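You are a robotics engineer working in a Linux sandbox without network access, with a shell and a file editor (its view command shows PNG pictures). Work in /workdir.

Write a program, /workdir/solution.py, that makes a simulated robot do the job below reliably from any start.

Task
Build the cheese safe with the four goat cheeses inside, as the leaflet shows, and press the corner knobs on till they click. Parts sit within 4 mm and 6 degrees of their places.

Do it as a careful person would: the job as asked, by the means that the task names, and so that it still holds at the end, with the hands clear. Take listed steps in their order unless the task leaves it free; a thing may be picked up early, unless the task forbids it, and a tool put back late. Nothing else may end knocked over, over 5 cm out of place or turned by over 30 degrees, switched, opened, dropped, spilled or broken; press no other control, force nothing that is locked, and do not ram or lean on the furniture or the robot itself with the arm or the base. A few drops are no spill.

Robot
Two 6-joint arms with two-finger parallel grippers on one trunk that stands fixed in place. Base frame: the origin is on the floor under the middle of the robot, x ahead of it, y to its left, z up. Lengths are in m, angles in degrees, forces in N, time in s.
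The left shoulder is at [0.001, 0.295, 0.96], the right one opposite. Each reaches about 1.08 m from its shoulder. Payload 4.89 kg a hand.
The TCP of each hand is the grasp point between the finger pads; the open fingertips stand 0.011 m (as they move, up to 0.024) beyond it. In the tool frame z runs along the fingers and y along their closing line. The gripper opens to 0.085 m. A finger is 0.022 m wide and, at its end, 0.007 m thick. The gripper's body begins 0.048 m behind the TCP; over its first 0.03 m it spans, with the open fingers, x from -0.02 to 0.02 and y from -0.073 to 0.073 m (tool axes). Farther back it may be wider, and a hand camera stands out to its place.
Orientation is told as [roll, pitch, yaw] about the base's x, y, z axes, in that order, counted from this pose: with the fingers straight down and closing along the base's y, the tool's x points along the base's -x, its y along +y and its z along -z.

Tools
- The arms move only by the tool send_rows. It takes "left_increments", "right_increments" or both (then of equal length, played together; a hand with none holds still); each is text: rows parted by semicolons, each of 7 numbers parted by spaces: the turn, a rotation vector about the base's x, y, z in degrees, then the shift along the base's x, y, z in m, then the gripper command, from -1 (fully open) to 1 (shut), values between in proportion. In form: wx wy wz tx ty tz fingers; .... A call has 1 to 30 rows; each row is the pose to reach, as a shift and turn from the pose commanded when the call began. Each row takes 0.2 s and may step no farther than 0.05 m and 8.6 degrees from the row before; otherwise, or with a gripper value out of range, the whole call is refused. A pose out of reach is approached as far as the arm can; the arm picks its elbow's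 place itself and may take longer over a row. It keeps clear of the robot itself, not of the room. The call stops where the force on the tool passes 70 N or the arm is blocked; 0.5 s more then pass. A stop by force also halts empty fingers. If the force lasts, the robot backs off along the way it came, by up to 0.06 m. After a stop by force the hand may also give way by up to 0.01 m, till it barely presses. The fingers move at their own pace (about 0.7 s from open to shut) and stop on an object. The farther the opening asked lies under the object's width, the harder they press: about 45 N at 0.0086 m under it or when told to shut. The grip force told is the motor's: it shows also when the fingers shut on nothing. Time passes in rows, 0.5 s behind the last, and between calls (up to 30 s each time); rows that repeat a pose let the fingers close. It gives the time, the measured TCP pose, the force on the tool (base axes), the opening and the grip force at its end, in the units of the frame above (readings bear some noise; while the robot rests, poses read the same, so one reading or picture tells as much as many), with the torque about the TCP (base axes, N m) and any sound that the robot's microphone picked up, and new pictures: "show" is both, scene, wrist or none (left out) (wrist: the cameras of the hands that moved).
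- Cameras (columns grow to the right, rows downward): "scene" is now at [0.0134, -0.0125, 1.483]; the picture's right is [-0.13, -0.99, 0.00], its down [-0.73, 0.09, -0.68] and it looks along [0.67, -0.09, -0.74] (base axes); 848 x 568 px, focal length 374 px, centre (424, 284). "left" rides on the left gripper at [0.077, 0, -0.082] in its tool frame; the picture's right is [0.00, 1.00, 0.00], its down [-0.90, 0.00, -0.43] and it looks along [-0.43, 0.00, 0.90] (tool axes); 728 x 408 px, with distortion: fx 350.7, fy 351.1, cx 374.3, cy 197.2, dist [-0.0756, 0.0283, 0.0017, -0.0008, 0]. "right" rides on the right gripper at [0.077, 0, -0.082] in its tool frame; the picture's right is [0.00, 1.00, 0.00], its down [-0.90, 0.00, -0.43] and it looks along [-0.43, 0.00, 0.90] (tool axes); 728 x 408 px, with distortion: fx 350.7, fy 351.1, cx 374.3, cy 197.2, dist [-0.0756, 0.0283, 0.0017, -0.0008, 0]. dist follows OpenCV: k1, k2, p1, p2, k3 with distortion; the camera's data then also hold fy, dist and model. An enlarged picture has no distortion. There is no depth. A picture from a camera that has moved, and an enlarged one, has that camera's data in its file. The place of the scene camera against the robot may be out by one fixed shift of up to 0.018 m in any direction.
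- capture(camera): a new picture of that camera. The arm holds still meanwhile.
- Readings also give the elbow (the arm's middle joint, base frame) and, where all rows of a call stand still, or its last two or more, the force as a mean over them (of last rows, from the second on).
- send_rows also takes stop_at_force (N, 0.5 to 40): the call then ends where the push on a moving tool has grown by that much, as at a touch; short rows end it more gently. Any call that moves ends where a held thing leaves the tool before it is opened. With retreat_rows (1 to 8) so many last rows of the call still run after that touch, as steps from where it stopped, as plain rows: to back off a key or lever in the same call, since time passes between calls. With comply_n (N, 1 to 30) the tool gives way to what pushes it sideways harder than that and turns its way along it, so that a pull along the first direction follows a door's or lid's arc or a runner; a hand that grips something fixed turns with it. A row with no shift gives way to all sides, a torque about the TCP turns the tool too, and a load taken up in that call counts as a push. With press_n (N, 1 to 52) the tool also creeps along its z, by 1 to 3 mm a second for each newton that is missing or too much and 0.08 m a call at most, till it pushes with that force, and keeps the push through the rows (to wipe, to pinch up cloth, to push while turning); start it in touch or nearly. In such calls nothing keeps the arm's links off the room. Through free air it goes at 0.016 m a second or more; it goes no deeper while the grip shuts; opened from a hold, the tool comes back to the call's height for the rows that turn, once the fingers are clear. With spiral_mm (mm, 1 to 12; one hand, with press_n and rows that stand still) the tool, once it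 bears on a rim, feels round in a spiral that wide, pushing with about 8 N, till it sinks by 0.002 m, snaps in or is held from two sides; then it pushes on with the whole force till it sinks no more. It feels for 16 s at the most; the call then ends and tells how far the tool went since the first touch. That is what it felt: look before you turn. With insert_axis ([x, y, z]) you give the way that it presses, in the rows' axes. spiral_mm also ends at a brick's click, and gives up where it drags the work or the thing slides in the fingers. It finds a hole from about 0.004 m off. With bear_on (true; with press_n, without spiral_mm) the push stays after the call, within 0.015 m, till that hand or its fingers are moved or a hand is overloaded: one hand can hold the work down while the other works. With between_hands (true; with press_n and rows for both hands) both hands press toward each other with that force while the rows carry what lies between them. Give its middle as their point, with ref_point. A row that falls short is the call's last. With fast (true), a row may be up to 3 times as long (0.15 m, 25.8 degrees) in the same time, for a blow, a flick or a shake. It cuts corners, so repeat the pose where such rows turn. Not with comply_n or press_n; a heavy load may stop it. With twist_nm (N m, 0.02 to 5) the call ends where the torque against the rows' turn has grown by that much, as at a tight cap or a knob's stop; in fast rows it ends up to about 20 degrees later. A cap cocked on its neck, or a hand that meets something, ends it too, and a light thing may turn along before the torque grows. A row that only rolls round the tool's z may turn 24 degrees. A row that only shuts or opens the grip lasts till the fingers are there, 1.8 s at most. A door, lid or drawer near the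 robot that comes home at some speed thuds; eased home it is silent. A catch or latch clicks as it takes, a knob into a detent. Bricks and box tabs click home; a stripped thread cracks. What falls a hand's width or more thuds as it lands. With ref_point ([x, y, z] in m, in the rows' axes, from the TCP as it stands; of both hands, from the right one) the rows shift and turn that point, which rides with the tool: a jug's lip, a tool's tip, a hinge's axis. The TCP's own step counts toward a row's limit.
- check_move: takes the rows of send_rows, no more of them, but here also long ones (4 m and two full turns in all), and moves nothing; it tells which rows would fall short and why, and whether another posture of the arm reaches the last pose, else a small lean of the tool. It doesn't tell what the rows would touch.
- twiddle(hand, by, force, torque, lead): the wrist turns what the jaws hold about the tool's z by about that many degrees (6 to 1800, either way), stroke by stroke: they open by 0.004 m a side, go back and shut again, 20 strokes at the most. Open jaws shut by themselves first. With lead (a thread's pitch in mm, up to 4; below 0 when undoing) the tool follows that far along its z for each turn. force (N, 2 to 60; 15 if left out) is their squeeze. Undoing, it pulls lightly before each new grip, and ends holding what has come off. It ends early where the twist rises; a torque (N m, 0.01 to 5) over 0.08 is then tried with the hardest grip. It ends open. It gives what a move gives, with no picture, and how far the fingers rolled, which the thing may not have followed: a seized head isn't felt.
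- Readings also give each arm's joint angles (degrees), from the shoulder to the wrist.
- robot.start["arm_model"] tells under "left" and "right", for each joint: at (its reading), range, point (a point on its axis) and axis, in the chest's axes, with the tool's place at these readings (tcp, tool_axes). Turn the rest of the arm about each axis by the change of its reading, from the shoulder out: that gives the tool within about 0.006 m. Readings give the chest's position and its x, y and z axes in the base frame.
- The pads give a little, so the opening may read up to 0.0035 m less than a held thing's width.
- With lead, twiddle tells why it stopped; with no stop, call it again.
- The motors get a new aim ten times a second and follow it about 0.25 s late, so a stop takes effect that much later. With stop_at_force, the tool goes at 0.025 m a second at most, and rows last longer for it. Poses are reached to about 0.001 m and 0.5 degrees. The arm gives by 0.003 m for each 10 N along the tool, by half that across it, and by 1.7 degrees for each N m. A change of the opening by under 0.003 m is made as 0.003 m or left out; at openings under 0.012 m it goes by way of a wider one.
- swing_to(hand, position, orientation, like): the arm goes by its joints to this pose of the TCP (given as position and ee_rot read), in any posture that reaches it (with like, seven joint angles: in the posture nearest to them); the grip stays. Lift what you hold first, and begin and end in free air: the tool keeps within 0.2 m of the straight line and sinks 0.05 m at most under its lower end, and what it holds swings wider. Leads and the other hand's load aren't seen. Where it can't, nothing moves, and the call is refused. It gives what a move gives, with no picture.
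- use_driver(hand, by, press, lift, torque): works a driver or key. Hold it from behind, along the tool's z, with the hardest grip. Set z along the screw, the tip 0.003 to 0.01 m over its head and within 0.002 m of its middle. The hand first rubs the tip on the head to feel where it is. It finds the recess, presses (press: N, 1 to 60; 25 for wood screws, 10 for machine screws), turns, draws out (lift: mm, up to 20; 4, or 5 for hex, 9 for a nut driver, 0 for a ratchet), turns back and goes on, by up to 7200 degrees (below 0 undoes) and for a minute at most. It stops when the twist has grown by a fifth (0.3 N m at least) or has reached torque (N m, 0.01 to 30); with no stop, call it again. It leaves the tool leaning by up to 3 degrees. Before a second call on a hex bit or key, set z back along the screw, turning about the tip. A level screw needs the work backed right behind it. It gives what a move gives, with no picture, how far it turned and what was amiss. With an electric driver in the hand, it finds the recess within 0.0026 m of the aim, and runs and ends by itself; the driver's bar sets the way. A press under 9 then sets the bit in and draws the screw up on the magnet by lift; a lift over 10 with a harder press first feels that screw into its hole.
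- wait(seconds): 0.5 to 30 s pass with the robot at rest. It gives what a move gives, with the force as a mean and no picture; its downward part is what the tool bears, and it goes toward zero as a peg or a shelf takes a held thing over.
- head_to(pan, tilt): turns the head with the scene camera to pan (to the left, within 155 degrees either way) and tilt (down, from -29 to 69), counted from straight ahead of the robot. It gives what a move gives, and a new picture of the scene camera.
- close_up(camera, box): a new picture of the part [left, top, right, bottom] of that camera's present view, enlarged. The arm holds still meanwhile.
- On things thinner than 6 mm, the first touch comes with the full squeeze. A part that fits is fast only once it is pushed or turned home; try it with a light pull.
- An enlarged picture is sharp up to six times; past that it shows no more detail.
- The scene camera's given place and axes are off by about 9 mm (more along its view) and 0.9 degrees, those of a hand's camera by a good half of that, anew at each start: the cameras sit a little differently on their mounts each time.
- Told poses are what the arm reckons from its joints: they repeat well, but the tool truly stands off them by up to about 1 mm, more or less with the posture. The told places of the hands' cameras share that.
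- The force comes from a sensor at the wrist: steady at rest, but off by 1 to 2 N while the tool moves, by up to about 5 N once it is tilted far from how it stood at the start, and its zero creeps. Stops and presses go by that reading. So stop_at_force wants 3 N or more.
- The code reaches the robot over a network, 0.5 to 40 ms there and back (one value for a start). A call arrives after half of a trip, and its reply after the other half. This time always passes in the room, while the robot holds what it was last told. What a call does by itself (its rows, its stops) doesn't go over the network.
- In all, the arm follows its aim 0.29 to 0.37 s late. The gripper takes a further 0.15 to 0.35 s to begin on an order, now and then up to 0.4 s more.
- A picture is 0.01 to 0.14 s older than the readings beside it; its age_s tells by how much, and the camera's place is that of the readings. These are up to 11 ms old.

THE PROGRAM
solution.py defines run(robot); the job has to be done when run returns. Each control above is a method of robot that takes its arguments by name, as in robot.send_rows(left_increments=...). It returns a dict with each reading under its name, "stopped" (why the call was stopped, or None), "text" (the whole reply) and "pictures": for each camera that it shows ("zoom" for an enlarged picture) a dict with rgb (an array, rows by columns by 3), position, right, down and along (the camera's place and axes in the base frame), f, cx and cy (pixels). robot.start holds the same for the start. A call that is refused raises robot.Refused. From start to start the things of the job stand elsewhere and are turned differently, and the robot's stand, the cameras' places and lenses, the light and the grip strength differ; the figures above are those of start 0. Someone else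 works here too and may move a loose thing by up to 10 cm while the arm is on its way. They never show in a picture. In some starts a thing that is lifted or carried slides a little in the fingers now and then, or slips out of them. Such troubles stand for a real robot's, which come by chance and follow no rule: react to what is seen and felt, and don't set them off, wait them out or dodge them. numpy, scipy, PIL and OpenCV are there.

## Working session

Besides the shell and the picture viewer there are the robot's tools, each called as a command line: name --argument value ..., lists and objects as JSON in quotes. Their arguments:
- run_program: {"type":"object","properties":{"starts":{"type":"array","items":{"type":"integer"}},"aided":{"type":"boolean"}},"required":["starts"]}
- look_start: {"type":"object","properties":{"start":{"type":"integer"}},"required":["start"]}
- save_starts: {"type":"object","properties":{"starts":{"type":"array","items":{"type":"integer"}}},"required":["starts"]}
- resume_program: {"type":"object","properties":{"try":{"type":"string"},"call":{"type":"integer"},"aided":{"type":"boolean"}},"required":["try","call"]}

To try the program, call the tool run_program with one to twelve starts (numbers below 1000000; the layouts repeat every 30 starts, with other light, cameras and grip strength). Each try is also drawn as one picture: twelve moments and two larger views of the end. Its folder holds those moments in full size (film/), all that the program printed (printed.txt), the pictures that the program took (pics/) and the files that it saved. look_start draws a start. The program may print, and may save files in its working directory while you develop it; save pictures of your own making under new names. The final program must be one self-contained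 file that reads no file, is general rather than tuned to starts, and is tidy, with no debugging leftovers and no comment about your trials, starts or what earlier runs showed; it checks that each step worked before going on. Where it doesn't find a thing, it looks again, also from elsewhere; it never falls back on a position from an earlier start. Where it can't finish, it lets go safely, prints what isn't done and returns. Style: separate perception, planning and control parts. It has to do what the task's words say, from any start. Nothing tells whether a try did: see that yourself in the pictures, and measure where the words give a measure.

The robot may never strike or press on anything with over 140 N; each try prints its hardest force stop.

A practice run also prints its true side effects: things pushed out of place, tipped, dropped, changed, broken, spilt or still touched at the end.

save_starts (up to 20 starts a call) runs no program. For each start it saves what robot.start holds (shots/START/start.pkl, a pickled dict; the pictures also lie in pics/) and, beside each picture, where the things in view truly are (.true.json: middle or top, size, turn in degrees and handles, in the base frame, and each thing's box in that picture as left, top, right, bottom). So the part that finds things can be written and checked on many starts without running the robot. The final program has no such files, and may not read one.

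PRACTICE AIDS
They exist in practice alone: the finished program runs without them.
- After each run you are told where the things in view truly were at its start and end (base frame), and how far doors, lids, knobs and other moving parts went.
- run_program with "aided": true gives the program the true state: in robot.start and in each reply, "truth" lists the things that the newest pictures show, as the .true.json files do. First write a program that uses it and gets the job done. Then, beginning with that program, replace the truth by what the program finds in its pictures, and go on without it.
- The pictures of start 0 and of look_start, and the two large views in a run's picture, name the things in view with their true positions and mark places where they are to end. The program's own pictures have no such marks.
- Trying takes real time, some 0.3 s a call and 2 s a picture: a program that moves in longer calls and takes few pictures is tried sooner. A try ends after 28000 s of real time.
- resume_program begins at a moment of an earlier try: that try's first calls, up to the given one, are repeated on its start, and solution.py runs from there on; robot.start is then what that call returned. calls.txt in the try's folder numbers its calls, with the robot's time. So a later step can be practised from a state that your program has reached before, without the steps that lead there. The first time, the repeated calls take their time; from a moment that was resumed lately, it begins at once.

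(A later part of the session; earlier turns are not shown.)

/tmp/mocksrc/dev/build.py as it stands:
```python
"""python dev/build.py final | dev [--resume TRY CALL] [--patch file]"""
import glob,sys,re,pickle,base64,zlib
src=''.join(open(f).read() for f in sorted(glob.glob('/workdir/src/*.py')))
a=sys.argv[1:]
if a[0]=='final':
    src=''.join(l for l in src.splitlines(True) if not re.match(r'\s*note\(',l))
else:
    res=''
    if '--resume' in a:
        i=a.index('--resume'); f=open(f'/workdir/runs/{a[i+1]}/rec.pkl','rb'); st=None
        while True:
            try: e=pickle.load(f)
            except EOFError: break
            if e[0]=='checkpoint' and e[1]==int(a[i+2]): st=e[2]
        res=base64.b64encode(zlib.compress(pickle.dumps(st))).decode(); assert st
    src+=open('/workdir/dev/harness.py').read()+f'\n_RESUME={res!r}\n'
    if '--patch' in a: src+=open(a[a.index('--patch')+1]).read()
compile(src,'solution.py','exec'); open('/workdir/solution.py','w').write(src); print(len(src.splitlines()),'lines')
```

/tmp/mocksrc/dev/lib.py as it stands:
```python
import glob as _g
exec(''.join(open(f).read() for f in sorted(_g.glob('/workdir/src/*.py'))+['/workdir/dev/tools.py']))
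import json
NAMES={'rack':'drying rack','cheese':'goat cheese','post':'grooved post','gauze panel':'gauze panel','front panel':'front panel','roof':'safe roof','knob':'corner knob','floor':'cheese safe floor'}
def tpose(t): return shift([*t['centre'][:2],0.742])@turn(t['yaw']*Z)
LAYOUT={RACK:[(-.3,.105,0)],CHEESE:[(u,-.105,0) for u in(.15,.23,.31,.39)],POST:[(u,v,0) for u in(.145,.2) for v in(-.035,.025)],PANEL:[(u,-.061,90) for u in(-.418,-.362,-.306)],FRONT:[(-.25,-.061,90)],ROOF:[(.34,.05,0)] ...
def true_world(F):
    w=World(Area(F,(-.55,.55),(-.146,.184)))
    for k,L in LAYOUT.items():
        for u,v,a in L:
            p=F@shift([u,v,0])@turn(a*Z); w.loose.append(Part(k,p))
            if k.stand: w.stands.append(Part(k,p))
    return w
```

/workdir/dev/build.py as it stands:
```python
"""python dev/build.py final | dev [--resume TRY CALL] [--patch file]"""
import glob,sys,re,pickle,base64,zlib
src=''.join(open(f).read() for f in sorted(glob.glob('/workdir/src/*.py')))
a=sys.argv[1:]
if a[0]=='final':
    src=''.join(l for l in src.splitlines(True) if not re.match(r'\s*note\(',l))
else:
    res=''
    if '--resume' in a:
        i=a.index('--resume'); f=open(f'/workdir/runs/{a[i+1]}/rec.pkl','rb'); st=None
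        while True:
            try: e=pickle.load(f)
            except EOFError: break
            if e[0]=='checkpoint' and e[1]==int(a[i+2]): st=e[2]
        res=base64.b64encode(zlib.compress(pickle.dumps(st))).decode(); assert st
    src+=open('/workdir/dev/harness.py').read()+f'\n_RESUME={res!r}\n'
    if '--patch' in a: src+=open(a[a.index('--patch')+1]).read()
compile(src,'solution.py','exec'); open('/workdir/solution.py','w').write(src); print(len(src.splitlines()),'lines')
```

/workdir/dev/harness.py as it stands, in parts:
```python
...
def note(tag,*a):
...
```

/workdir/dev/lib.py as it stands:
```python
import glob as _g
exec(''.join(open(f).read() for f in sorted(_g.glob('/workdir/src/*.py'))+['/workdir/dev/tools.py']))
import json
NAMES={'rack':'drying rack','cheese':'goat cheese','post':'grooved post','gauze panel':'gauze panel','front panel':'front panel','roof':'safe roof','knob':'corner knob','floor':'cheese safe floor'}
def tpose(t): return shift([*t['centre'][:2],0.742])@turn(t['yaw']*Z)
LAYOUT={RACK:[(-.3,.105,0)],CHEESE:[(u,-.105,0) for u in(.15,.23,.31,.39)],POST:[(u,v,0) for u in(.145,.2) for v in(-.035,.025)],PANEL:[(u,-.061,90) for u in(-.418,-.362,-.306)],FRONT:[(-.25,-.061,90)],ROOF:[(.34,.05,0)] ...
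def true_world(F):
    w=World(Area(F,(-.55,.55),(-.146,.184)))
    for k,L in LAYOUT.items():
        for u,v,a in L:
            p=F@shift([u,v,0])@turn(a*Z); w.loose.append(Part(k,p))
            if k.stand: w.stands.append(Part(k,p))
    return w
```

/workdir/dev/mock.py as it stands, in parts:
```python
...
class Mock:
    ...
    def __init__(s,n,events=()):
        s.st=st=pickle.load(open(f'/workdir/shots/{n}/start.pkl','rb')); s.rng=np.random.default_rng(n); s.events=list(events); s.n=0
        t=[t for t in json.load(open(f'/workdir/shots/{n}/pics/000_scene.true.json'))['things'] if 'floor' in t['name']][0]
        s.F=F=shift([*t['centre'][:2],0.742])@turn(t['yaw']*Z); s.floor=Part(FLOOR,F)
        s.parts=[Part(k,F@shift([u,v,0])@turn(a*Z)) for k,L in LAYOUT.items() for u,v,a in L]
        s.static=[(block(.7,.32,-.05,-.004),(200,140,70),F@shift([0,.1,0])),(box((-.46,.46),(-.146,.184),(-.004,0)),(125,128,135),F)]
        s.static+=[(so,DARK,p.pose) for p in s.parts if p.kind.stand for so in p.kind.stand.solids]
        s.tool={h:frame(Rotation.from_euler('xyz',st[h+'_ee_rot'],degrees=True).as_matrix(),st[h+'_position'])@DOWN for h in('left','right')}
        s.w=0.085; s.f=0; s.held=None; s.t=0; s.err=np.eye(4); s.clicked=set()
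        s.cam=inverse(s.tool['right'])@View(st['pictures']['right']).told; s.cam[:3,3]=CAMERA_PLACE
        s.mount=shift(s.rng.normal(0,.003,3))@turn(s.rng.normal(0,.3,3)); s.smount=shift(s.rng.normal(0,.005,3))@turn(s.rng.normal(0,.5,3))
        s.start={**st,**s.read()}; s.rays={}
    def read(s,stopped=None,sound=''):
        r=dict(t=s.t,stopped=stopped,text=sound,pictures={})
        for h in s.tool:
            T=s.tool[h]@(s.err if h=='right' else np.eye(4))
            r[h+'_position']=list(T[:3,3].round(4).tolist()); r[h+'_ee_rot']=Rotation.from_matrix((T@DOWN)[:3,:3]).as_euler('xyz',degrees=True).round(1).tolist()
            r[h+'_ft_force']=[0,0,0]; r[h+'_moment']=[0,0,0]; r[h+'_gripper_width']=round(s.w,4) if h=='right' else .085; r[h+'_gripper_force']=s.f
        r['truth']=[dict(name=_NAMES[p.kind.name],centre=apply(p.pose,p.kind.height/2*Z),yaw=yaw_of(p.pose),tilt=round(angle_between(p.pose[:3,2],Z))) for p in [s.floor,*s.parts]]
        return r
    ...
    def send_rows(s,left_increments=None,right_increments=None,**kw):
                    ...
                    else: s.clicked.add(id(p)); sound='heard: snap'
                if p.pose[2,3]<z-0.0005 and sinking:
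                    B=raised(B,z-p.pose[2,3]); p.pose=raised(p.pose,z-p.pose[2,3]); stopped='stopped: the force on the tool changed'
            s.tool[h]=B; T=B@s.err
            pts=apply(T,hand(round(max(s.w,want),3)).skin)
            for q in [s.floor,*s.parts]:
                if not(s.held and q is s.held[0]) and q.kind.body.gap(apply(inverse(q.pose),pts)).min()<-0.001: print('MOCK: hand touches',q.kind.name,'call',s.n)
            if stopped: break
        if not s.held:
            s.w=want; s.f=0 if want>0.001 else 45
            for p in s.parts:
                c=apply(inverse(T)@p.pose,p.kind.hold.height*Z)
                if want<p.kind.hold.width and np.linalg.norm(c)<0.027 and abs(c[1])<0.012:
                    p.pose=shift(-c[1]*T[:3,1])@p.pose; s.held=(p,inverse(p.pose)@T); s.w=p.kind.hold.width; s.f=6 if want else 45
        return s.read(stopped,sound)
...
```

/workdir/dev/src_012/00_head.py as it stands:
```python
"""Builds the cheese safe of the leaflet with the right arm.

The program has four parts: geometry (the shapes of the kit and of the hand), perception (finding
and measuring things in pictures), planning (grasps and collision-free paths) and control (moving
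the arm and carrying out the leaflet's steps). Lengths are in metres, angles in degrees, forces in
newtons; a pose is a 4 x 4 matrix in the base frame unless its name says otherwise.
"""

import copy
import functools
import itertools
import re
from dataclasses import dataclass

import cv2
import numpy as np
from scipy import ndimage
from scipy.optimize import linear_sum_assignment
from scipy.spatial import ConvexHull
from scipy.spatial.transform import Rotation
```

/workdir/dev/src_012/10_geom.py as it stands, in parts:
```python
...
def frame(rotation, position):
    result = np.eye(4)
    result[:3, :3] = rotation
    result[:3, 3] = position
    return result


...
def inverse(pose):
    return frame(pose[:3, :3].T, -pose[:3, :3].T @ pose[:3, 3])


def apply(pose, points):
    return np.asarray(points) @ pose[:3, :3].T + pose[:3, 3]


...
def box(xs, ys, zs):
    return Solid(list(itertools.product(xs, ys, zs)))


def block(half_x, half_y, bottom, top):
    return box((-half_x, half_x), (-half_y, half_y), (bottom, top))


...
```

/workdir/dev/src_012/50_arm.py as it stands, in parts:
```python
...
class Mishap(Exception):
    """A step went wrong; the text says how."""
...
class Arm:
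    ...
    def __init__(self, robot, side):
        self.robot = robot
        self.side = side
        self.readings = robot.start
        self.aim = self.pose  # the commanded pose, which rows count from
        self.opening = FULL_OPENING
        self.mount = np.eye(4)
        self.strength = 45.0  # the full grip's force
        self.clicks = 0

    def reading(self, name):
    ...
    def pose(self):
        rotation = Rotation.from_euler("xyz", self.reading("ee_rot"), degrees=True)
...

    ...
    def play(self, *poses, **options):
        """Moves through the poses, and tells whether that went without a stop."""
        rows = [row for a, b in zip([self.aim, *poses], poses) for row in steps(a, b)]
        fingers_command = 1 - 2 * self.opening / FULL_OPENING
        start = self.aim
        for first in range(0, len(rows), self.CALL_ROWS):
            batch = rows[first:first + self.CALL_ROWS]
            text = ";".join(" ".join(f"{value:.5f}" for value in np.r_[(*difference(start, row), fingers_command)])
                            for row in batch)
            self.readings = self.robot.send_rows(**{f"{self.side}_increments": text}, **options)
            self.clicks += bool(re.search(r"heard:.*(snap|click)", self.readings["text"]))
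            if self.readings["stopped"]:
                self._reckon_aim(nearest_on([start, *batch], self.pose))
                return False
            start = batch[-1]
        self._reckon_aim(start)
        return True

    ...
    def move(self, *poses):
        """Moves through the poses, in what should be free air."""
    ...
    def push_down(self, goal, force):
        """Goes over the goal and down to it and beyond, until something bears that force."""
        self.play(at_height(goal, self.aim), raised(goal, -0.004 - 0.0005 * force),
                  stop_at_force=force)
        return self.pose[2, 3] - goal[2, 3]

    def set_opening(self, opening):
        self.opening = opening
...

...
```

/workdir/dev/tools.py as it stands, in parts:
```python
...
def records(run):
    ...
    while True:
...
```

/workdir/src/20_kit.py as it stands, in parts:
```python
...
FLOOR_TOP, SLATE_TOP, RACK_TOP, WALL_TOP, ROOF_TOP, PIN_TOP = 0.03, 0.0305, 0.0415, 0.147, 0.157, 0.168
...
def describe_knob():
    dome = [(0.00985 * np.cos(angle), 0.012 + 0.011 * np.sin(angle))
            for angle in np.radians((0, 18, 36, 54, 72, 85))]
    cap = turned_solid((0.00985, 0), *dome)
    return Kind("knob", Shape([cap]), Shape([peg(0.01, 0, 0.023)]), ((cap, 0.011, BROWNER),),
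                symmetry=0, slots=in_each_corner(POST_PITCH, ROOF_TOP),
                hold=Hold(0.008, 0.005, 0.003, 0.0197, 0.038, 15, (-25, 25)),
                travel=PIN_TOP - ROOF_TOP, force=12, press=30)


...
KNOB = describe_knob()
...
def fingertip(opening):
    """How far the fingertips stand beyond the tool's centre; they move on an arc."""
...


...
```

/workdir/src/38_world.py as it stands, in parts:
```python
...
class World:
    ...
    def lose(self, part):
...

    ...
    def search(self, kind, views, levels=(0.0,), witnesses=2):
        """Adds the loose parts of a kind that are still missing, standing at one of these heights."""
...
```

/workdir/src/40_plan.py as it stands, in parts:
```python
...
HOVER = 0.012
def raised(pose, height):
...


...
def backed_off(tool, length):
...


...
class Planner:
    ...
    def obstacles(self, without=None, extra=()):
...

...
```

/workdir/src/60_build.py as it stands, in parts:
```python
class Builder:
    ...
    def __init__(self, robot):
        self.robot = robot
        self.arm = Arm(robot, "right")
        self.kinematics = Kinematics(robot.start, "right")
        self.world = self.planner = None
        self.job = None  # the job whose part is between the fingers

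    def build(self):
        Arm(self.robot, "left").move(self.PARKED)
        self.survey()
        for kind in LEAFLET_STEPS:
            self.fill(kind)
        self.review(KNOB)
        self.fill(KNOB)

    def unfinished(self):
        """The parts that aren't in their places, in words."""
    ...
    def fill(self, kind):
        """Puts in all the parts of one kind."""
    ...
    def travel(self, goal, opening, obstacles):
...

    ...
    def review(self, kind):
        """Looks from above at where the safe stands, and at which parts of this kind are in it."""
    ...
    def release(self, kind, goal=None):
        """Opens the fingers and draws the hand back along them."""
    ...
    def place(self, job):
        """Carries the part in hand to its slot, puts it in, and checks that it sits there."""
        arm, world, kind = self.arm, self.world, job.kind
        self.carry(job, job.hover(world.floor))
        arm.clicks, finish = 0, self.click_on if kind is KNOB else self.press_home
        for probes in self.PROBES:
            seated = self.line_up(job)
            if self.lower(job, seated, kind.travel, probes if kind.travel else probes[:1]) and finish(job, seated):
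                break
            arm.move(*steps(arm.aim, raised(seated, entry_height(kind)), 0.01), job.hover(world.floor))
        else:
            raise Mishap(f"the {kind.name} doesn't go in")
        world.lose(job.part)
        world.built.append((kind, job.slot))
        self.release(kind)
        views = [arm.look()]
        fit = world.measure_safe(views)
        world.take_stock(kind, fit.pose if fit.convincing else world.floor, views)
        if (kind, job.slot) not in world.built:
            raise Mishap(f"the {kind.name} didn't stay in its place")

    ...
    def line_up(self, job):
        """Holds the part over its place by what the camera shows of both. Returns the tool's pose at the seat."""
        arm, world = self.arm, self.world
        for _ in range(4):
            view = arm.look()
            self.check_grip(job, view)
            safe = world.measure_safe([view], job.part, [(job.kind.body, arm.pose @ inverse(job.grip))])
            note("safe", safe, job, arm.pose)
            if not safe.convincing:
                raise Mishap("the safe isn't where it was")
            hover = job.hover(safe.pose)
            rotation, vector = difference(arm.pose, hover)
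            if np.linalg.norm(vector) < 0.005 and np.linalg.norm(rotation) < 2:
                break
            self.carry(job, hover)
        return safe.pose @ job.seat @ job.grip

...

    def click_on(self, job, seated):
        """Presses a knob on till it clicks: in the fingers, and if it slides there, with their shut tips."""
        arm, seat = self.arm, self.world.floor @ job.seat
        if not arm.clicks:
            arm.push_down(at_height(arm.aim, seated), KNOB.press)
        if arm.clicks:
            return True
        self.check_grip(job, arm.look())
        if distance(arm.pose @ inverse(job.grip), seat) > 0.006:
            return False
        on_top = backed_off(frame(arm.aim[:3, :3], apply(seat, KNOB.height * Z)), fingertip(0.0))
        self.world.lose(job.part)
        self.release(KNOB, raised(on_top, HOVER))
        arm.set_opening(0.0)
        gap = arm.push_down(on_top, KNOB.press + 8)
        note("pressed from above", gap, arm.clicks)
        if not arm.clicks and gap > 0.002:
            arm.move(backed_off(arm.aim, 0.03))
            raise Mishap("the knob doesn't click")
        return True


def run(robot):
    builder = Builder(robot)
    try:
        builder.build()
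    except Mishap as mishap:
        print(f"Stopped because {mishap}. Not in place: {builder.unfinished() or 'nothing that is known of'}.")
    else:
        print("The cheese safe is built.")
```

```bash
cd /workdir && ls runs/012_start322 && cat runs/012_start322/printed.txt | tail -40; cat dev/data.py | head -60; grep -h -o "heard[^']*" runs/*/log.txt | sort | uniq -c
```

```text
calls.txt
film
film.png
log.txt
pics
printed.txt
rec.pkl
solution.py
mount (1.8 -0.6 5.7 mm; -0.1 -0.3 0.4) q 0.85 floor [ 0.8289 -0.2673  0.7421] err(-0.3 -0.1 0.1; yaw 90.0 tilt 0)
found {'rack': 1, 'chees': 4, 'post': 4, 'gauze': 3, 'front': 1, 'roof': 1, 'knob': 4}
The cheese safe is built.
end: calls 195 t 418.2 cpu 58
exec(open('/workdir/dev/lib.py').read())
def wview(p,M=np.eye(4)):
    p=loadpic(p)
    T=p['tool'] if 'tool' in p else frame(Rotation.from_euler('xyz',p['rot'],degrees=True).as_matrix(),p['tcp'])@DOWN
    v=View(p,M,[(fingers(round(p.get('width',0.085),3)),T)]); v.tool=T; v.truth=p.get('truth'); return v
def floor_of(tr): return tpose([t for t in tr if 'floor' in t['name']][0])
def load006(s):
    vs=[wview(f'/workdir/runs/006_start{s}/{n}.pkl') for n in('s0','s1','s2')]
    F=floor_of(sum([v.truth for v in vs],[]))
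    def posed(v): return F@shift(v[:3])@turn(v[3:6])
    def mounted(v): return shift(v[6:9])@turn(v[9:])
    def sample(v,r):
        for w in vs: w.mount=mounted(v)
        return [EdgeSamples(w,FLOOR.shape,posed(v),(),r) for w in vs]
    v,q,l=adjust(sample,lambda v,g:g.predicted(posed(v),g.view.told@mounted(v)),(.0007,.0007,.0005,.2,.2,.3,.006,.006,.006,.7,.7,.7),(0.02,0.012,0.005,0.002,0.001))
    for w in vs: w.mount=mounted(v)
    near={n:wview(f'/workdir/runs/006_start{s}/{n}.pkl',mounted(v)) for n in('post','pan','knob','rack','ch1','ch2','ch3','ch4')}
    return levelled(posed(v)),vs,near
def load008(s):
    R,c=records(f'008_start{s}'); st=c[12]
    return st['floor'],[recview(R,n,st['mount']) for n in(4,6,8,10,12)],R,c
SURVEYS=[os.path.basename(p) for p in sorted(glob.glob('/workdir/runs/0*_start*')) if os.path.basename(p)[:3] in('008','010','011') or os.path.basename(p) in('009_start304','009_start306')]
def survey_views(run):
    """Raw wrist views of a recorded survey (mount = identity), the true floor, and the records."""
    R,c=records(run); n=5 if run[:3] in('008','009') else 9
    idx=[i for i,e in enumerate(R) if e[0]=='capture' and e[1]['camera']=='right'][:n]
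    tr=sum([R[i][2].get('truth') or [] for i in idx],[])
    return [recview(R,i) for i in idx],floor_of(tr),R
def true_mount(vs,F):
    def posed(v): return F@shift(v[:3])@turn(v[3:6])
    def mounted(v): return shift(v[6:9])@turn(v[9:])
    def sample(v,r):
        for w in vs: w.mount=mounted(v)
        return [EdgeSamples(w,FLOOR.shape,posed(v),(),r) for w in vs]
    v,q,l=adjust(sample,lambda v,g:g.predicted(posed(v),g.view.told@mounted(v)),(.0007,.0007,.00001,.2,.2,.4,.006,.006,.006,.7,.7,.7),(0.02,0.012,0.005,0.002,0.001))
    for w in vs: w.mount=mounted(v)
    return mounted(v),posed(v),q
def aligned(run):
    F,M=pickle.load(open('/workdir/dev/aligned.pkl','rb'))[run]; vs=survey_views(run)[0]
    for v,m in zip(vs,M): v.mount=m
    return vs,F
      1 heard: pop
      1 heard: pop, pop
     47 heard: snap
      1 heard: snap, snap
      1 heard: thud, thud
```

```bash
cd /workdir && cat dev/lib.py dev/tools.py | head -120; python - <<'E'
exec(open('/workdir/dev/data.py').read())
R,c=records('012_start322')
for n in (167,168,169,170,171):
    e=R[n]; print(n,e[0],e[1]); print(e[2]['text'][:900]); print([ (t['name'],t['centre'],t.get('tilt')) for t in e[2].get('truth',[]) if 'knob' in t['name']])
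print(R[-1][2].get('truth'))
E
```

```text
import glob as _g
exec(''.join(open(f).read() for f in sorted(_g.glob('/workdir/src/*.py'))+['/workdir/dev/tools.py']))
import json
NAMES={'rack':'drying rack','cheese':'goat cheese','post':'grooved post','gauze panel':'gauze panel','front panel':'front panel','roof':'safe roof','knob':'corner knob','floor':'cheese safe floor'}
def tpose(t): return shift([*t['centre'][:2],0.742])@turn(t['yaw']*Z)
LAYOUT={RACK:[(-.3,.105,0)],CHEESE:[(u,-.105,0) for u in(.15,.23,.31,.39)],POST:[(u,v,0) for u in(.145,.2) for v in(-.035,.025)],PANEL:[(u,-.061,90) for u in(-.418,-.362,-.306)],FRONT:[(-.25,-.061,90)],ROOF:[(.34,.05,0)],KNOB:[(u,v,0) for u in(-.14,-.195) for v in(-.107,-.047)]}
def true_world(F):
    w=World(Area(F,(-.55,.55),(-.146,.184)))
    for k,L in LAYOUT.items():
        for u,v,a in L:
            p=F@shift([u,v,0])@turn(a*Z); w.loose.append(Part(k,p))
            if k.stand: w.stands.append(Part(k,p))
    return w
import pickle,glob,sys,time,os
from PIL import Image
np.set_printoptions(precision=4,suppress=True,linewidth=200)
def loadpic(p): return pickle.load(open(p,'rb'))
def overlay(view,bodies,name=None,scale=2,others=(),crop=None):
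    im=cv2.resize(view.rgb.astype(np.uint8),None,fx=scale,fy=scale,interpolation=cv2.INTER_CUBIC)
    for sh,T in bodies:
        e=EdgeSamples(view,sh,T,others,0.001,count=600)
        if not len(e.points): continue
        m,t=e.match(np.zeros(len(e.points)),max(1,0.0004/e.pixel))
        for o,mm,tt in zip(e.origins,m,t):
            c=(0,255,0) if tt>0.12 and abs(mm)<max(1,0.0004/e.pixel) else (255,0,255)
            cv2.circle(im,tuple(np.round(((o+0.5)*scale-0.5)*16).astype(int)),12,c,-1,cv2.LINE_AA,4)
    if crop: im=im[crop[1]*scale:crop[3]*scale,crop[0]*scale:crop[2]*scale]
    if name: Image.fromarray(im).save(name)
    return im
def sheet(ims,cols,name):
    h=max(i.shape[0] for i in ims);w=max(i.shape[1] for i in ims);rows=(len(ims)+cols-1)//cols
    W=np.zeros((h*rows,w*cols,3),np.uint8)
    for k,i in enumerate(ims): W[h*(k//cols):h*(k//cols)+i.shape[0],w*(k%cols):w*(k%cols)+i.shape[1]]=i
    Image.fromarray(W).save(name)
def backproject(view,px,z):
    xy=(np.array(px,float)-view.middle)/view.focal
    if view.distortion is not None:
        xy=cv2.undistortPoints(xy.reshape(-1,1,2),np.eye(3),np.array(view.distortion)).reshape(xy.shape)
    d=np.concatenate([xy,np.ones(xy.shape[:-1]+(1,))],-1)@view.pose[:3,:3].T
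    o=view.pose[:3,3]
    return o+d*((z-o[2])/d[...,2:])
def rectify(view,T,xr,yr,res):
    xs=np.arange(*xr,res);ys=np.arange(*yr,res)[::-1]
    P=np.dstack([*np.meshgrid(xs,ys),np.zeros((len(ys),len(xs)))])
    return cv2.remap(view.rgb,view.project(apply(T,P)).astype(np.float32),None,cv2.INTER_CUBIC).clip(0,255).astype(np.uint8)
def escore(sh,T,views,others=(),wmm=0.25):
    tot=[]
    for v in views:
        e=EdgeSamples(v,sh,T,others,0.001,count=600)
        if len(e.points)<5: continue
        m,t=e.match(np.zeros(len(e.points)),max(0.6,wmm*1e-3/e.pixel)); tot.append(t.mean())
    return np.mean(tot)
def tune(fn,par,items,spread,steps=(0.0006,0.0003,0.00015),keys=None,others=()):
    """items: list of (pose, views)"""
    par=dict(par); items=[list(i) for i in items]
    for st in steps:
        for rep in range(2):
            sh=fn(**par)
            for it in items: it[0]=fit_shape(sh,it[0],it[1],spread,others,reaches=(0.002,0.001)).pose
            for k in keys or par:
                c=[par[k]+d*st for d in(-2,-1,0,1,2)]
                sc=[]
                for x in c:
                    try: s=fn(**{**par,k:x}); sc.append(np.mean([escore(s,T,V,others,max(0.2,st*700)) for T,V in items]))
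                    except Exception as ex: sc.append(0)
                par[k]=c[int(np.argmax(sc))]
    return {k:round(float(v),5) for k,v in par.items()},[i[0] for i in items]
NOTES=[]
def note(*a): NOTES.append(a)
def records(run):
    f=open(f'/workdir/runs/{run}/rec.pkl','rb'); out=[]; cps={}
    while True:
        try: e=pickle.load(f)
        except EOFError: break
        if e[0]=='checkpoint': cps[e[1]]=e[2]
        else: out.append(e)
    return out,cps
def told(r,h='right'): return frame(Rotation.from_euler('xyz',r[h+'_ee_rot'],degrees=True).as_matrix(),r[h+'_position'])@DOWN
def recview(R,n,mount=np.eye(4),cam='right'):
    p=dict(R[n][2]['pictures'][cam]); p['rgb']=cv2.imdecode(p['rgb'],1)
    r=[e[2] for e in R[:n+1] if 'right_position' in e[2]][-1]
    if cam!='scene': p['position']=apply(told(r),CAMERA_PLACE)
    v=View(p,mount,[(fingers(round(r['right_gripper_width'],3)),told(r))] if cam!='scene' else ()); v.tool=told(r); v.truth=R[n][2].get('truth'); return v
167 send_rows {'right_increments': '-0.12222 -0.05646 0.01239 0.00093 -0.00013 0.00000 1.00000;-0.12222 -0.05646 0.01239 0.00093 -0.00013 -0.03099 1.00000', 'stop_at_force': 12}
t: 363.5
left_position: [0.4502, 0.3501, 1.0996]
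left_ee_rot: [0.0, 0.0, 0.0]
left_ft_force: [0.0, 0.2, 0.5]
left_moment: [-0.03, -0.01, 0.0]
left_gripper_width: 0.0851
left_gripper_force: 0.1
left_joint angles: [-9.6, -16.1, 0.0, 110.0, 93.9, 90.0, -9.6]
left_elbow: [-0.0549, 0.3929, 1.368]
right_position: [0.8284, -0.3732, 0.9278]
right_ee_rot: [0.0, -0.2, -150.0]
right_ft_force: [-0.2, 0.2, 0.0]
right_moment: [0.01, 0.01, 0.01]
right_gripper_width: 0.0196
right_gripper_force: 31.7
right_joint angles: [-6.5, 41.5, 0.0, 64.5, 105.8, 90.1, 143.4]
right_elbow: [0.3412, -0.4451, 1.2779]
right joints allow a turn about the tool's z of: [30.0, -310.0]
chest position: [-0.0001, 0.0, 0.96]
chest axes: [[1.0, 0.0, 0.0], [0.0, 1.0, 0.0], [0.0, 0.0, 1.0]]
head pan, tilt: [-7.2, 47.7]
stopped in row 2 (right hand): the force on the tool changed by as much as was asked; the commanded pose now lies 
[('corner knob', [0.723, -0.267, 0.912], 0)]
168 send_rows {'right_increments': '0.00000 0.00000 0.00000 0.00000 0.00000 0.00000 1.00000;0.00000 0.00000 0.00000 0.00000 0.00000 -0.01861 1.00000', 'stop_at_force': 30}
t: 365.2
left_position: [0.4496, 0.3501, 1.0998]
left_ee_rot: [0.0, 0.0, 0.0]
left_ft_force: [0.1, 0.8, 0.3]
left_moment: [-0.12, 0.01, 0.02]
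left_gripper_width: 0.0851
left_gripper_force: 0.0
left_joint angles: [-9.6, -16.1, 0.0, 110.0, 93.9, 90.0, -9.6]
left_elbow: [-0.0549, 0.3929, 1.368]
right_position: [0.8291, -0.3734, 0.9241]
right_ee_rot: [0.1, 0.2, -150.0]
right_ft_force: [-2.2, -0.5, 25.9]
right_moment: [0.12, 0.19, -0.04]
right_gripper_width: 0.0196
right_gripper_force: 31.7
right_joint angles: [-6.6, 41.7, 0.0, 65.0, 106.9, 90.0, 143.5]
right_elbow: [0.342, -0.445, 1.2771]
right joints allow a turn about the tool's z of: [30.0, -310.0]
chest position: [-0.0007, 0.0003, 0.9599]
chest axes: [[1.0, 0.0, 0.0008], [0.0, 1.0, -0.0003], [-0.0008, 0.0003, 1.0]]
head pan, tilt: [-7.2, 47.7]
heard: snap
[('corner knob', [0.723, -0.267, 0.912], 0)]
169 send_rows {'right_increments': '0.00000 0.00000 0.00000 0.00000 0.00000 0.00000 0.10588;0.00000 0.00000 0.00000 -0.00007 -0.00000 0.01833 0.10588;0.00000 0.00000 0.00000 -0.00014 -0.00001 0.03667 0.10588;0.00000 0.00000 0.00000 -0.00021 -0.00001 0.05500 0.10588'}
t: 368.4
left_position: [0.4501, 0.35, 1.0995]
left_ee_rot: [0.0, 0.0, 0.0]
left_ft_force: [-0.3, 0.3, 0.4]
left_moment: [-0.05, -0.05, 0.01]
left_gripper_width: 0.0851
left_gripper_force: 0.1
left_joint angles: [-9.6, -16.1, 0.0, 110.0, 93.9, 90.0, -9.6]
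left_elbow: [-0.055, 0.3939, 1.3679]
right_position: [0.828, -0.3732, 0.9647]
right_ee_rot: [0.2, -0.4, -150.0]
right_ft_force: [-0.2, 0.3, -0.1]
right_moment: [-0.01, 0.01, -0.02]
right_gripper_width: 0.0385
right_gripper_force: 0.0
right_joint angles: [-6.4, 40.2, 0.0, 61.2, 101.3, 90.4, 143.6]
right_elbow: [0.333, -0.4441, 1.2851]
right joints allow a turn about the tool's z of: [30.0, -310.0]
chest position: [0.0002, 0.0, 0.96]
chest axes: [[1.0, -0.0001, 0.0], [0.0001, 1.0, -0.0001], [0.0, 0.0001, 1.0]]
head pan, tilt: [-7.2, 47.7]
heard: pop
[('corner knob', [0.723, -0.267, 0.912], 0)]
170 send_rows {'right_increments': '0.38660 -0.46961 -0.00017 0.00089 -0.00021 0.01440 0.10588'}
t: 369.3
left_position: [0.45, 0.3499, 1.0995]
left_ee_rot: [0.0, 0.0, 0.0]
left_ft_force: [0.1, 0.3, 0.3]
left_moment: [-0.05, 0.01, 0.01]
left_gripper_width: 0.0851
left_gripper_force: 0.0
left_joint angles: [-9.6, -16.1, 0.0, 110.0, 93.9, 90.0, -9.6]
left_elbow: [-0.0549, 0.3931, 1.3679]
right_position: [0.8288, -0.3736, 0.9789]
right_ee_rot: [0.1, 0.3, -150.0]
right_ft_force: [-0.1, 0.1, 0.1]
right_moment: [-0.03, 0.0, -0.02]
right_gripper_width: 0.0385
right_gripper_force: 0.0
right_joint angles: [-6.6, 39.6, 0.0, 60.2, 100.1, 89.9, 143.4]
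right_elbow: [0.3301, -0.4441, 1.2869]
right joints allow a turn about the tool's z of: [30.0, -310.0]
chest position: [0.0002, -0.0001, 0.96]
chest axes: [[1.0, 0.0, 0.0], [0.0, 1.0, 0.0], [0.0, 0.0, 1.0]]
head pan, tilt: [-7.2, 47.7]
[('corner knob', [0.723, -0.267, 0.912], 0)]
171 capture {'camera': 'right'}
taken
[('corner knob', [0.723, -0.267, 0.912], 0)]
[{'name': 'cheese safe floor', 'centre': [0.829, -0.267, 0.757], 'size': [0.19, 0.19, 0.03], 'yaw': -45.0, 'tilt': 0, 'foot_top_z': [0.742, 0.772]}, {'name': 'drying rack', 'centre': [0.829, -0.267, 0.806], 'size': [0.124, 0.124, 0.069], 'yaw': -45.0, 'tilt': 0, 'foot_top_z': [0.772, 0.841]}, {'name': 'goat cheese', 'centre': [0.828, -0.314, 0.794], 'size': [0.05, 0.05, 0.022], 'yaw': -45.0, 'tilt': 0, 'foot_top_z': [0.783, 0.805]}, {'name': 'goat cheese', 'centre': [0.829, -0.221, 0.794], 'size': [0.05, 0.05, 0.022], 'yaw': -45.0, 'tilt': 0, 'foot_top_z': [0.783, 0.805]}, {'name': 'goat cheese', 'centre': [0.875, -0.268, 0.794], 'size': [0.05, 0.05, 0.022], 'yaw': -45.0, 'tilt': 0, 'foot_top_z': [0.783, 0.805]}, {'name': 'goat cheese', 'centre': [0.782, -0.267, 0.794], 'size': [0.05, 0.05, 0.022], 'yaw': -43.0, 'tilt': 0, 'foot_top_z': [0.783, 0.805]}, {'name': 'grooved post', 'centre': [0.935, -0.268, 0.831], 'size': [0.02, 0.02, 0.157], 'yaw': 135.0, 'tilt': 0, 'foot_top_z': [0.753, 0.91]}, {'name': 'grooved post', 'centre': [0.829, -0.161, 0.831], 'size': [0.02, 0.02, 0.157], 'yaw': -135.0, 'tilt': 0, 'foot_top_z': [0.753, 0.91]}, {'name': 'grooved post', 'centre': [0.723, -0.267, 0.831], 'size': [0.02, 0.02, 0.157], 'yaw': -45.0, 'tilt': 0, 'foot_top_z': [0.753, 0.91]}, {'name': 'grooved post', 'centre': [0.829, -0.374, 0.831], 'size': [0.02, 0.02, 0.157], 'yaw': 45.0, 'tilt': 0, 'foot_top_z': [0.753, 0.91]},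 {'name': 'gauze panel', 'centre': [0.882, -0.321, 0.831], 'size': [0.139, 0.007, 0.117], 'yaw': 45.0, 'tilt': 0, 'foot_top_z': [0.772, 0.889]}, {'name': 'gauze panel', 'centre': [0.776, -0.214, 0.831], 'size': [0.139, 0.007, 0.117], 'yaw': 45.0, 'tilt': 0, 'foot_top_z': [0.772, 0.889]}, {'name': 'gauze panel', 'centre': [0.881, -0.214, 0.831], 'size': [0.139, 0.007, 0.117], 'yaw': 135.0, 'tilt': 0, 'foot_top_z': [0.772, 0.889]}, {'name': 'front panel', 'centre': [0.772, -0.324, 0.831], 'size': [0.139, 0.017, 0.117], 'yaw': -45.0, 'tilt': 0, 'foot_top_z': [0.772, 0.889]}, {'name': 'safe roof', 'centre': [0.829, -0.268, 0.91], 'size': [0.19, 0.19, 0.04], 'yaw': -45.0, 'tilt': 0, 'foot_top_z': [0.89, 0.93]}, {'name': 'corner knob', 'centre': [0.723, -0.267, 0.912], 'size': [0.02, 0.02, 0.023], 'yaw': -41.0, 'tilt': 0, 'foot_top_z': [0.9, 0.923]}]
```

```bash
cd /workdir && cat dev/ed.py && python - <<'E'
exec(open('/workdir/dev/ed.py').read())
import inspect
f='/workdir/src/60_build.py'
s=open(f).read()
a=s.index('    def click_on(self, job, seated):'); b=s.index('def run(robot):')
s=s[:a]+'''    def click_on(self, job, seated):
        """Makes a knob click. Where the fingers slid on it first, their shut tips press it on."""
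        arm = self.arm
        if not arm.sounds["snap"] and arm.pose[2, 3] - seated[2, 3] > 0.0035:
            return False
        top = apply(self.world.floor @ job.seat, KNOB.height * Z)
        on_top = backed_off(frame(arm.aim[:3, :3], top), fingertip(0.0))
        self.knob_presses[job.slot] = inverse(self.world.floor) @ on_top
        if not arm.sounds["snap"]:
            self.world.lose(job.part)
            self.release(KNOB, raised(on_top, HOVER))
            arm.set_opening(0.0)
            self.press_knob(on_top)
        return True

    def press_knob(self, on_top):
        gap = self.arm.push_down(on_top, KNOB.press)
        note("pressed from above", gap, self.arm.sounds)
        if not self.arm.sounds["snap"] and gap > 0.002:
            self.arm.move(backed_off(self.arm.aim, 0.03))
            raise Mishap("the knob doesn't click")

    def secure_knobs(self):
        """Presses all the knobs once more if one was heard to come loose."""
        if not self.arm.sounds.pop("pop", 0):
            return
        for press in self.knob_presses.values():
            on_top = self.world.floor @ press
            self.travel(raised(on_top, 2 * HOVER), 0.0, self.planner.obstacles())
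            self.arm.sounds["snap"] = 0
            self.press_knob(on_top)
            self.arm.move(raised(on_top, 4 * HOVER))


'''+s[b:]
s=s.replace('''        self.job = None  # the job whose part is between the fingers
''','''        self.job = None  # the job whose part is between the fingers
        self.knob_presses = {}  # for each slot, the tool on its knob's top, in the floor's frame
''')
s=s.replace('''        self.review(KNOB)
        self.fill(KNOB)
''','''        self.review(KNOB)
        self.fill(KNOB)
        self.secure_knobs()
''')
s=s.replace('arm.clicks, finish = 0, self.click_on','arm.sounds["snap"], finish = 0, self.click_on')
s=s.replace('''            if not safe.convincing:
                raise Mishap("the safe isn't where it was")''','''            if safe.quality < 0.5:
                raise Mishap("the safe isn't where it was")''')
open(f,'w').write(s)
f='/workdir/src/50_arm.py'
s=open(f).read()
s=s.replace("        self.clicks = 0\n","        self.sounds = collections.Counter()\n")
s=s.replace('''            self.clicks += bool(re.search(r"heard:.*(snap|click)", self.readings["text"]))
''','''            for heard in re.findall(r"heard:(.*)", self.readings["text"]):
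                self.sounds.update(re.findall(r"\\w+", heard.replace("click", "snap")))
''')
s=s.replace('''raised(goal, -0.004 - 0.0005 * force),
                  stop_at_force=force)''','''raised(goal, -0.005 - 0.0008 * force), stop_at_force=force)''')
open(f,'w').write(s)
f='/workdir/src/00_head.py'
s=open(f).read().replace("import copy\n","import collections\nimport copy\n"); open(f,'w').write(s)
f='/workdir/src/20_kit.py'
s=open(f).read().replace("force=12, press=30)","force=12, press=38)"); open(f,'w').write(s)
f='/workdir/dev/mock.py'
s=open(f).read().replace("block(.7,.32,-.05,-.004)","box((-.6,.6),(-.27,.32),(-.05,-.012))").replace("(-.146,.184),(-.004,0)","(-.146,.184),(-.012,0)").replace("box((-.46,.46),","box((-.44,.445),")
s=s.replace("""        if not s.held:
            s.w=want;""","""        if not s.held and want<0.001 and kw.get('stop_at_force',0)>30:
            tip=apply(s.tool[h],fingertip(0.)*Z)
            for p in s.parts:
                if p.kind is KNOB and np.linalg.norm((tip-p.pose[:3,3])[:2])<0.008 and tip[2]<p.pose[2,3]+.023:
                    p.pose[2,3]=0.742+ROOF_TOP; s.tool[h]=raised(s.tool[h],p.pose[2,3]+.023-tip[2]); stopped='stopped: force'
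                    if id(p) not in s.clicked: s.clicked.add(id(p)); sound='heard: snap'
            return s.read(stopped,sound)
        if not s.held:
            s.w=want;""")
open(f,'w').write(s)
E
grep -n "clicks" src/*.py; export OMP_NUM_THREADS=1 OPENBLAS_NUM_THREADS=1; (time python dev/mock.py 3 2>&1 | grep -v "touches knob" | tail -20) & (time python dev/mock.py 11 "[drop(CHEESE,(0.2,-0.1))]" 2>&1 | grep -v "touches knob"| tail -20); wait
```

```text
def sub(f,a,b,n=1):
    f='/workdir/src/'+f if '/' not in f else f
    s=open(f).read(); assert s.count(a)>=1,(f,a); assert n==0 or s.count(a)==n,(f,a,s.count(a)); open(f,'w').write(s.replace(a,b))
def cut(f,a,b,new):
    """replace from the start of a up to (not including) b"""
    f='/workdir/src/'+f if '/' not in f else f
    s=open(f).read(); assert s.count(a)==1,(f,a,s.count(a)); i=s.index(a); j=s.index(b,i+1) if b else len(s); open(f,'w').write(s[:i]+new+s[j:])
mount (6.2 -7.6 1.2 mm; -0.2 -0.2 -0.1) q 0.98 floor [ 0.808 -0.26   0.742] err(-0.0 -0.0 0.0; yaw 90.0 tilt 0)
found {'rack': 1, 'chees': 4, 'post': 4, 'gauze': 3, 'front': 1, 'roof': 1, 'knob': 4}
MOCK: hand touches post call 158
MOCK: hand touches roof call 158
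MOCK: hand touches post call 170
MOCK: hand touches roof call 170
MOCK: hand touches post call 182
MOCK: hand touches gauze panel call 182
MOCK: hand touches roof call 182
MOCK: hand touches post call 194
MOCK: hand touches front panel call 194
MOCK: hand touches roof call 194
The cheese safe is built.
end: calls 198 t 258.69999999999993 cpu 115
MOCK RESULT all in place clicks 4
mount (0.0 4.1 3.5 mm; -0.2 -0.1 -0.2) q 1.00 floor [ 0.803  -0.259   0.7421] err(0.0 0.0 0.1; yaw 90.0 tilt 0)
found {'rack': 1, 'chees': 4, 'post': 4, 'gauze': 3, 'front': 1, 'roof': 1, 'knob': 4}
EVENT dropped cheese 32
MOCK: hand touches rack call 33
Trying again: the cheese has slipped out of the fingers.
Trying again: a cheese isn't to be found.
Trying again: a cheese isn't to be found.
Trying again: a cheese isn't to be found.
Trying again: a cheese isn't to be found.
Trying again: a cheese isn't to be found.
Trying again: a cheese isn't to be found.
Trying again: a cheese isn't to be found.
Stopped because a cheese isn't to be found. Not in place: 4 x cheese, 4 x post, 3 x gauze panel, 1 x front panel, 1 x roof, 4 x knob.
end: calls 226 t 305.50000000000006 cpu 159
MOCK RESULT [('cheese', np.float64(0.185)), ('cheese', np.float64(0.214)), ('cheese', np.float64(0.289)), ('cheese', np.float64(0.367)), ('post', np.float64(0.081)), ('post', np.float64(0.087)), ('post', np.float64(0.132)), ('post', np.float64(0.135)), ('gauze panel', np.float64(0.35)), ('gauze panel', np.float64(0.295)), ('gauze panel', np.float64(0.241)), ('front panel', np.float64(0.252)), ('roof', np.float64(0.374)), ('knob', np.float64(0.173)), ('knob', np.float64(0.172)), ('knob', np.float64(0.2)), ('knob', np.float64(0.2))] clicks 0
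real	1m57.187s
user	1m52.335s
sys	0m2.634s

real	2m40.770s
user	2m36.972s
sys	0m2.143s
```

```bash
cd /workdir && rm -rf dev/src_013 && cp -r src dev/src_013 && python dev/build.py dev
```

```text
2004 lines
```

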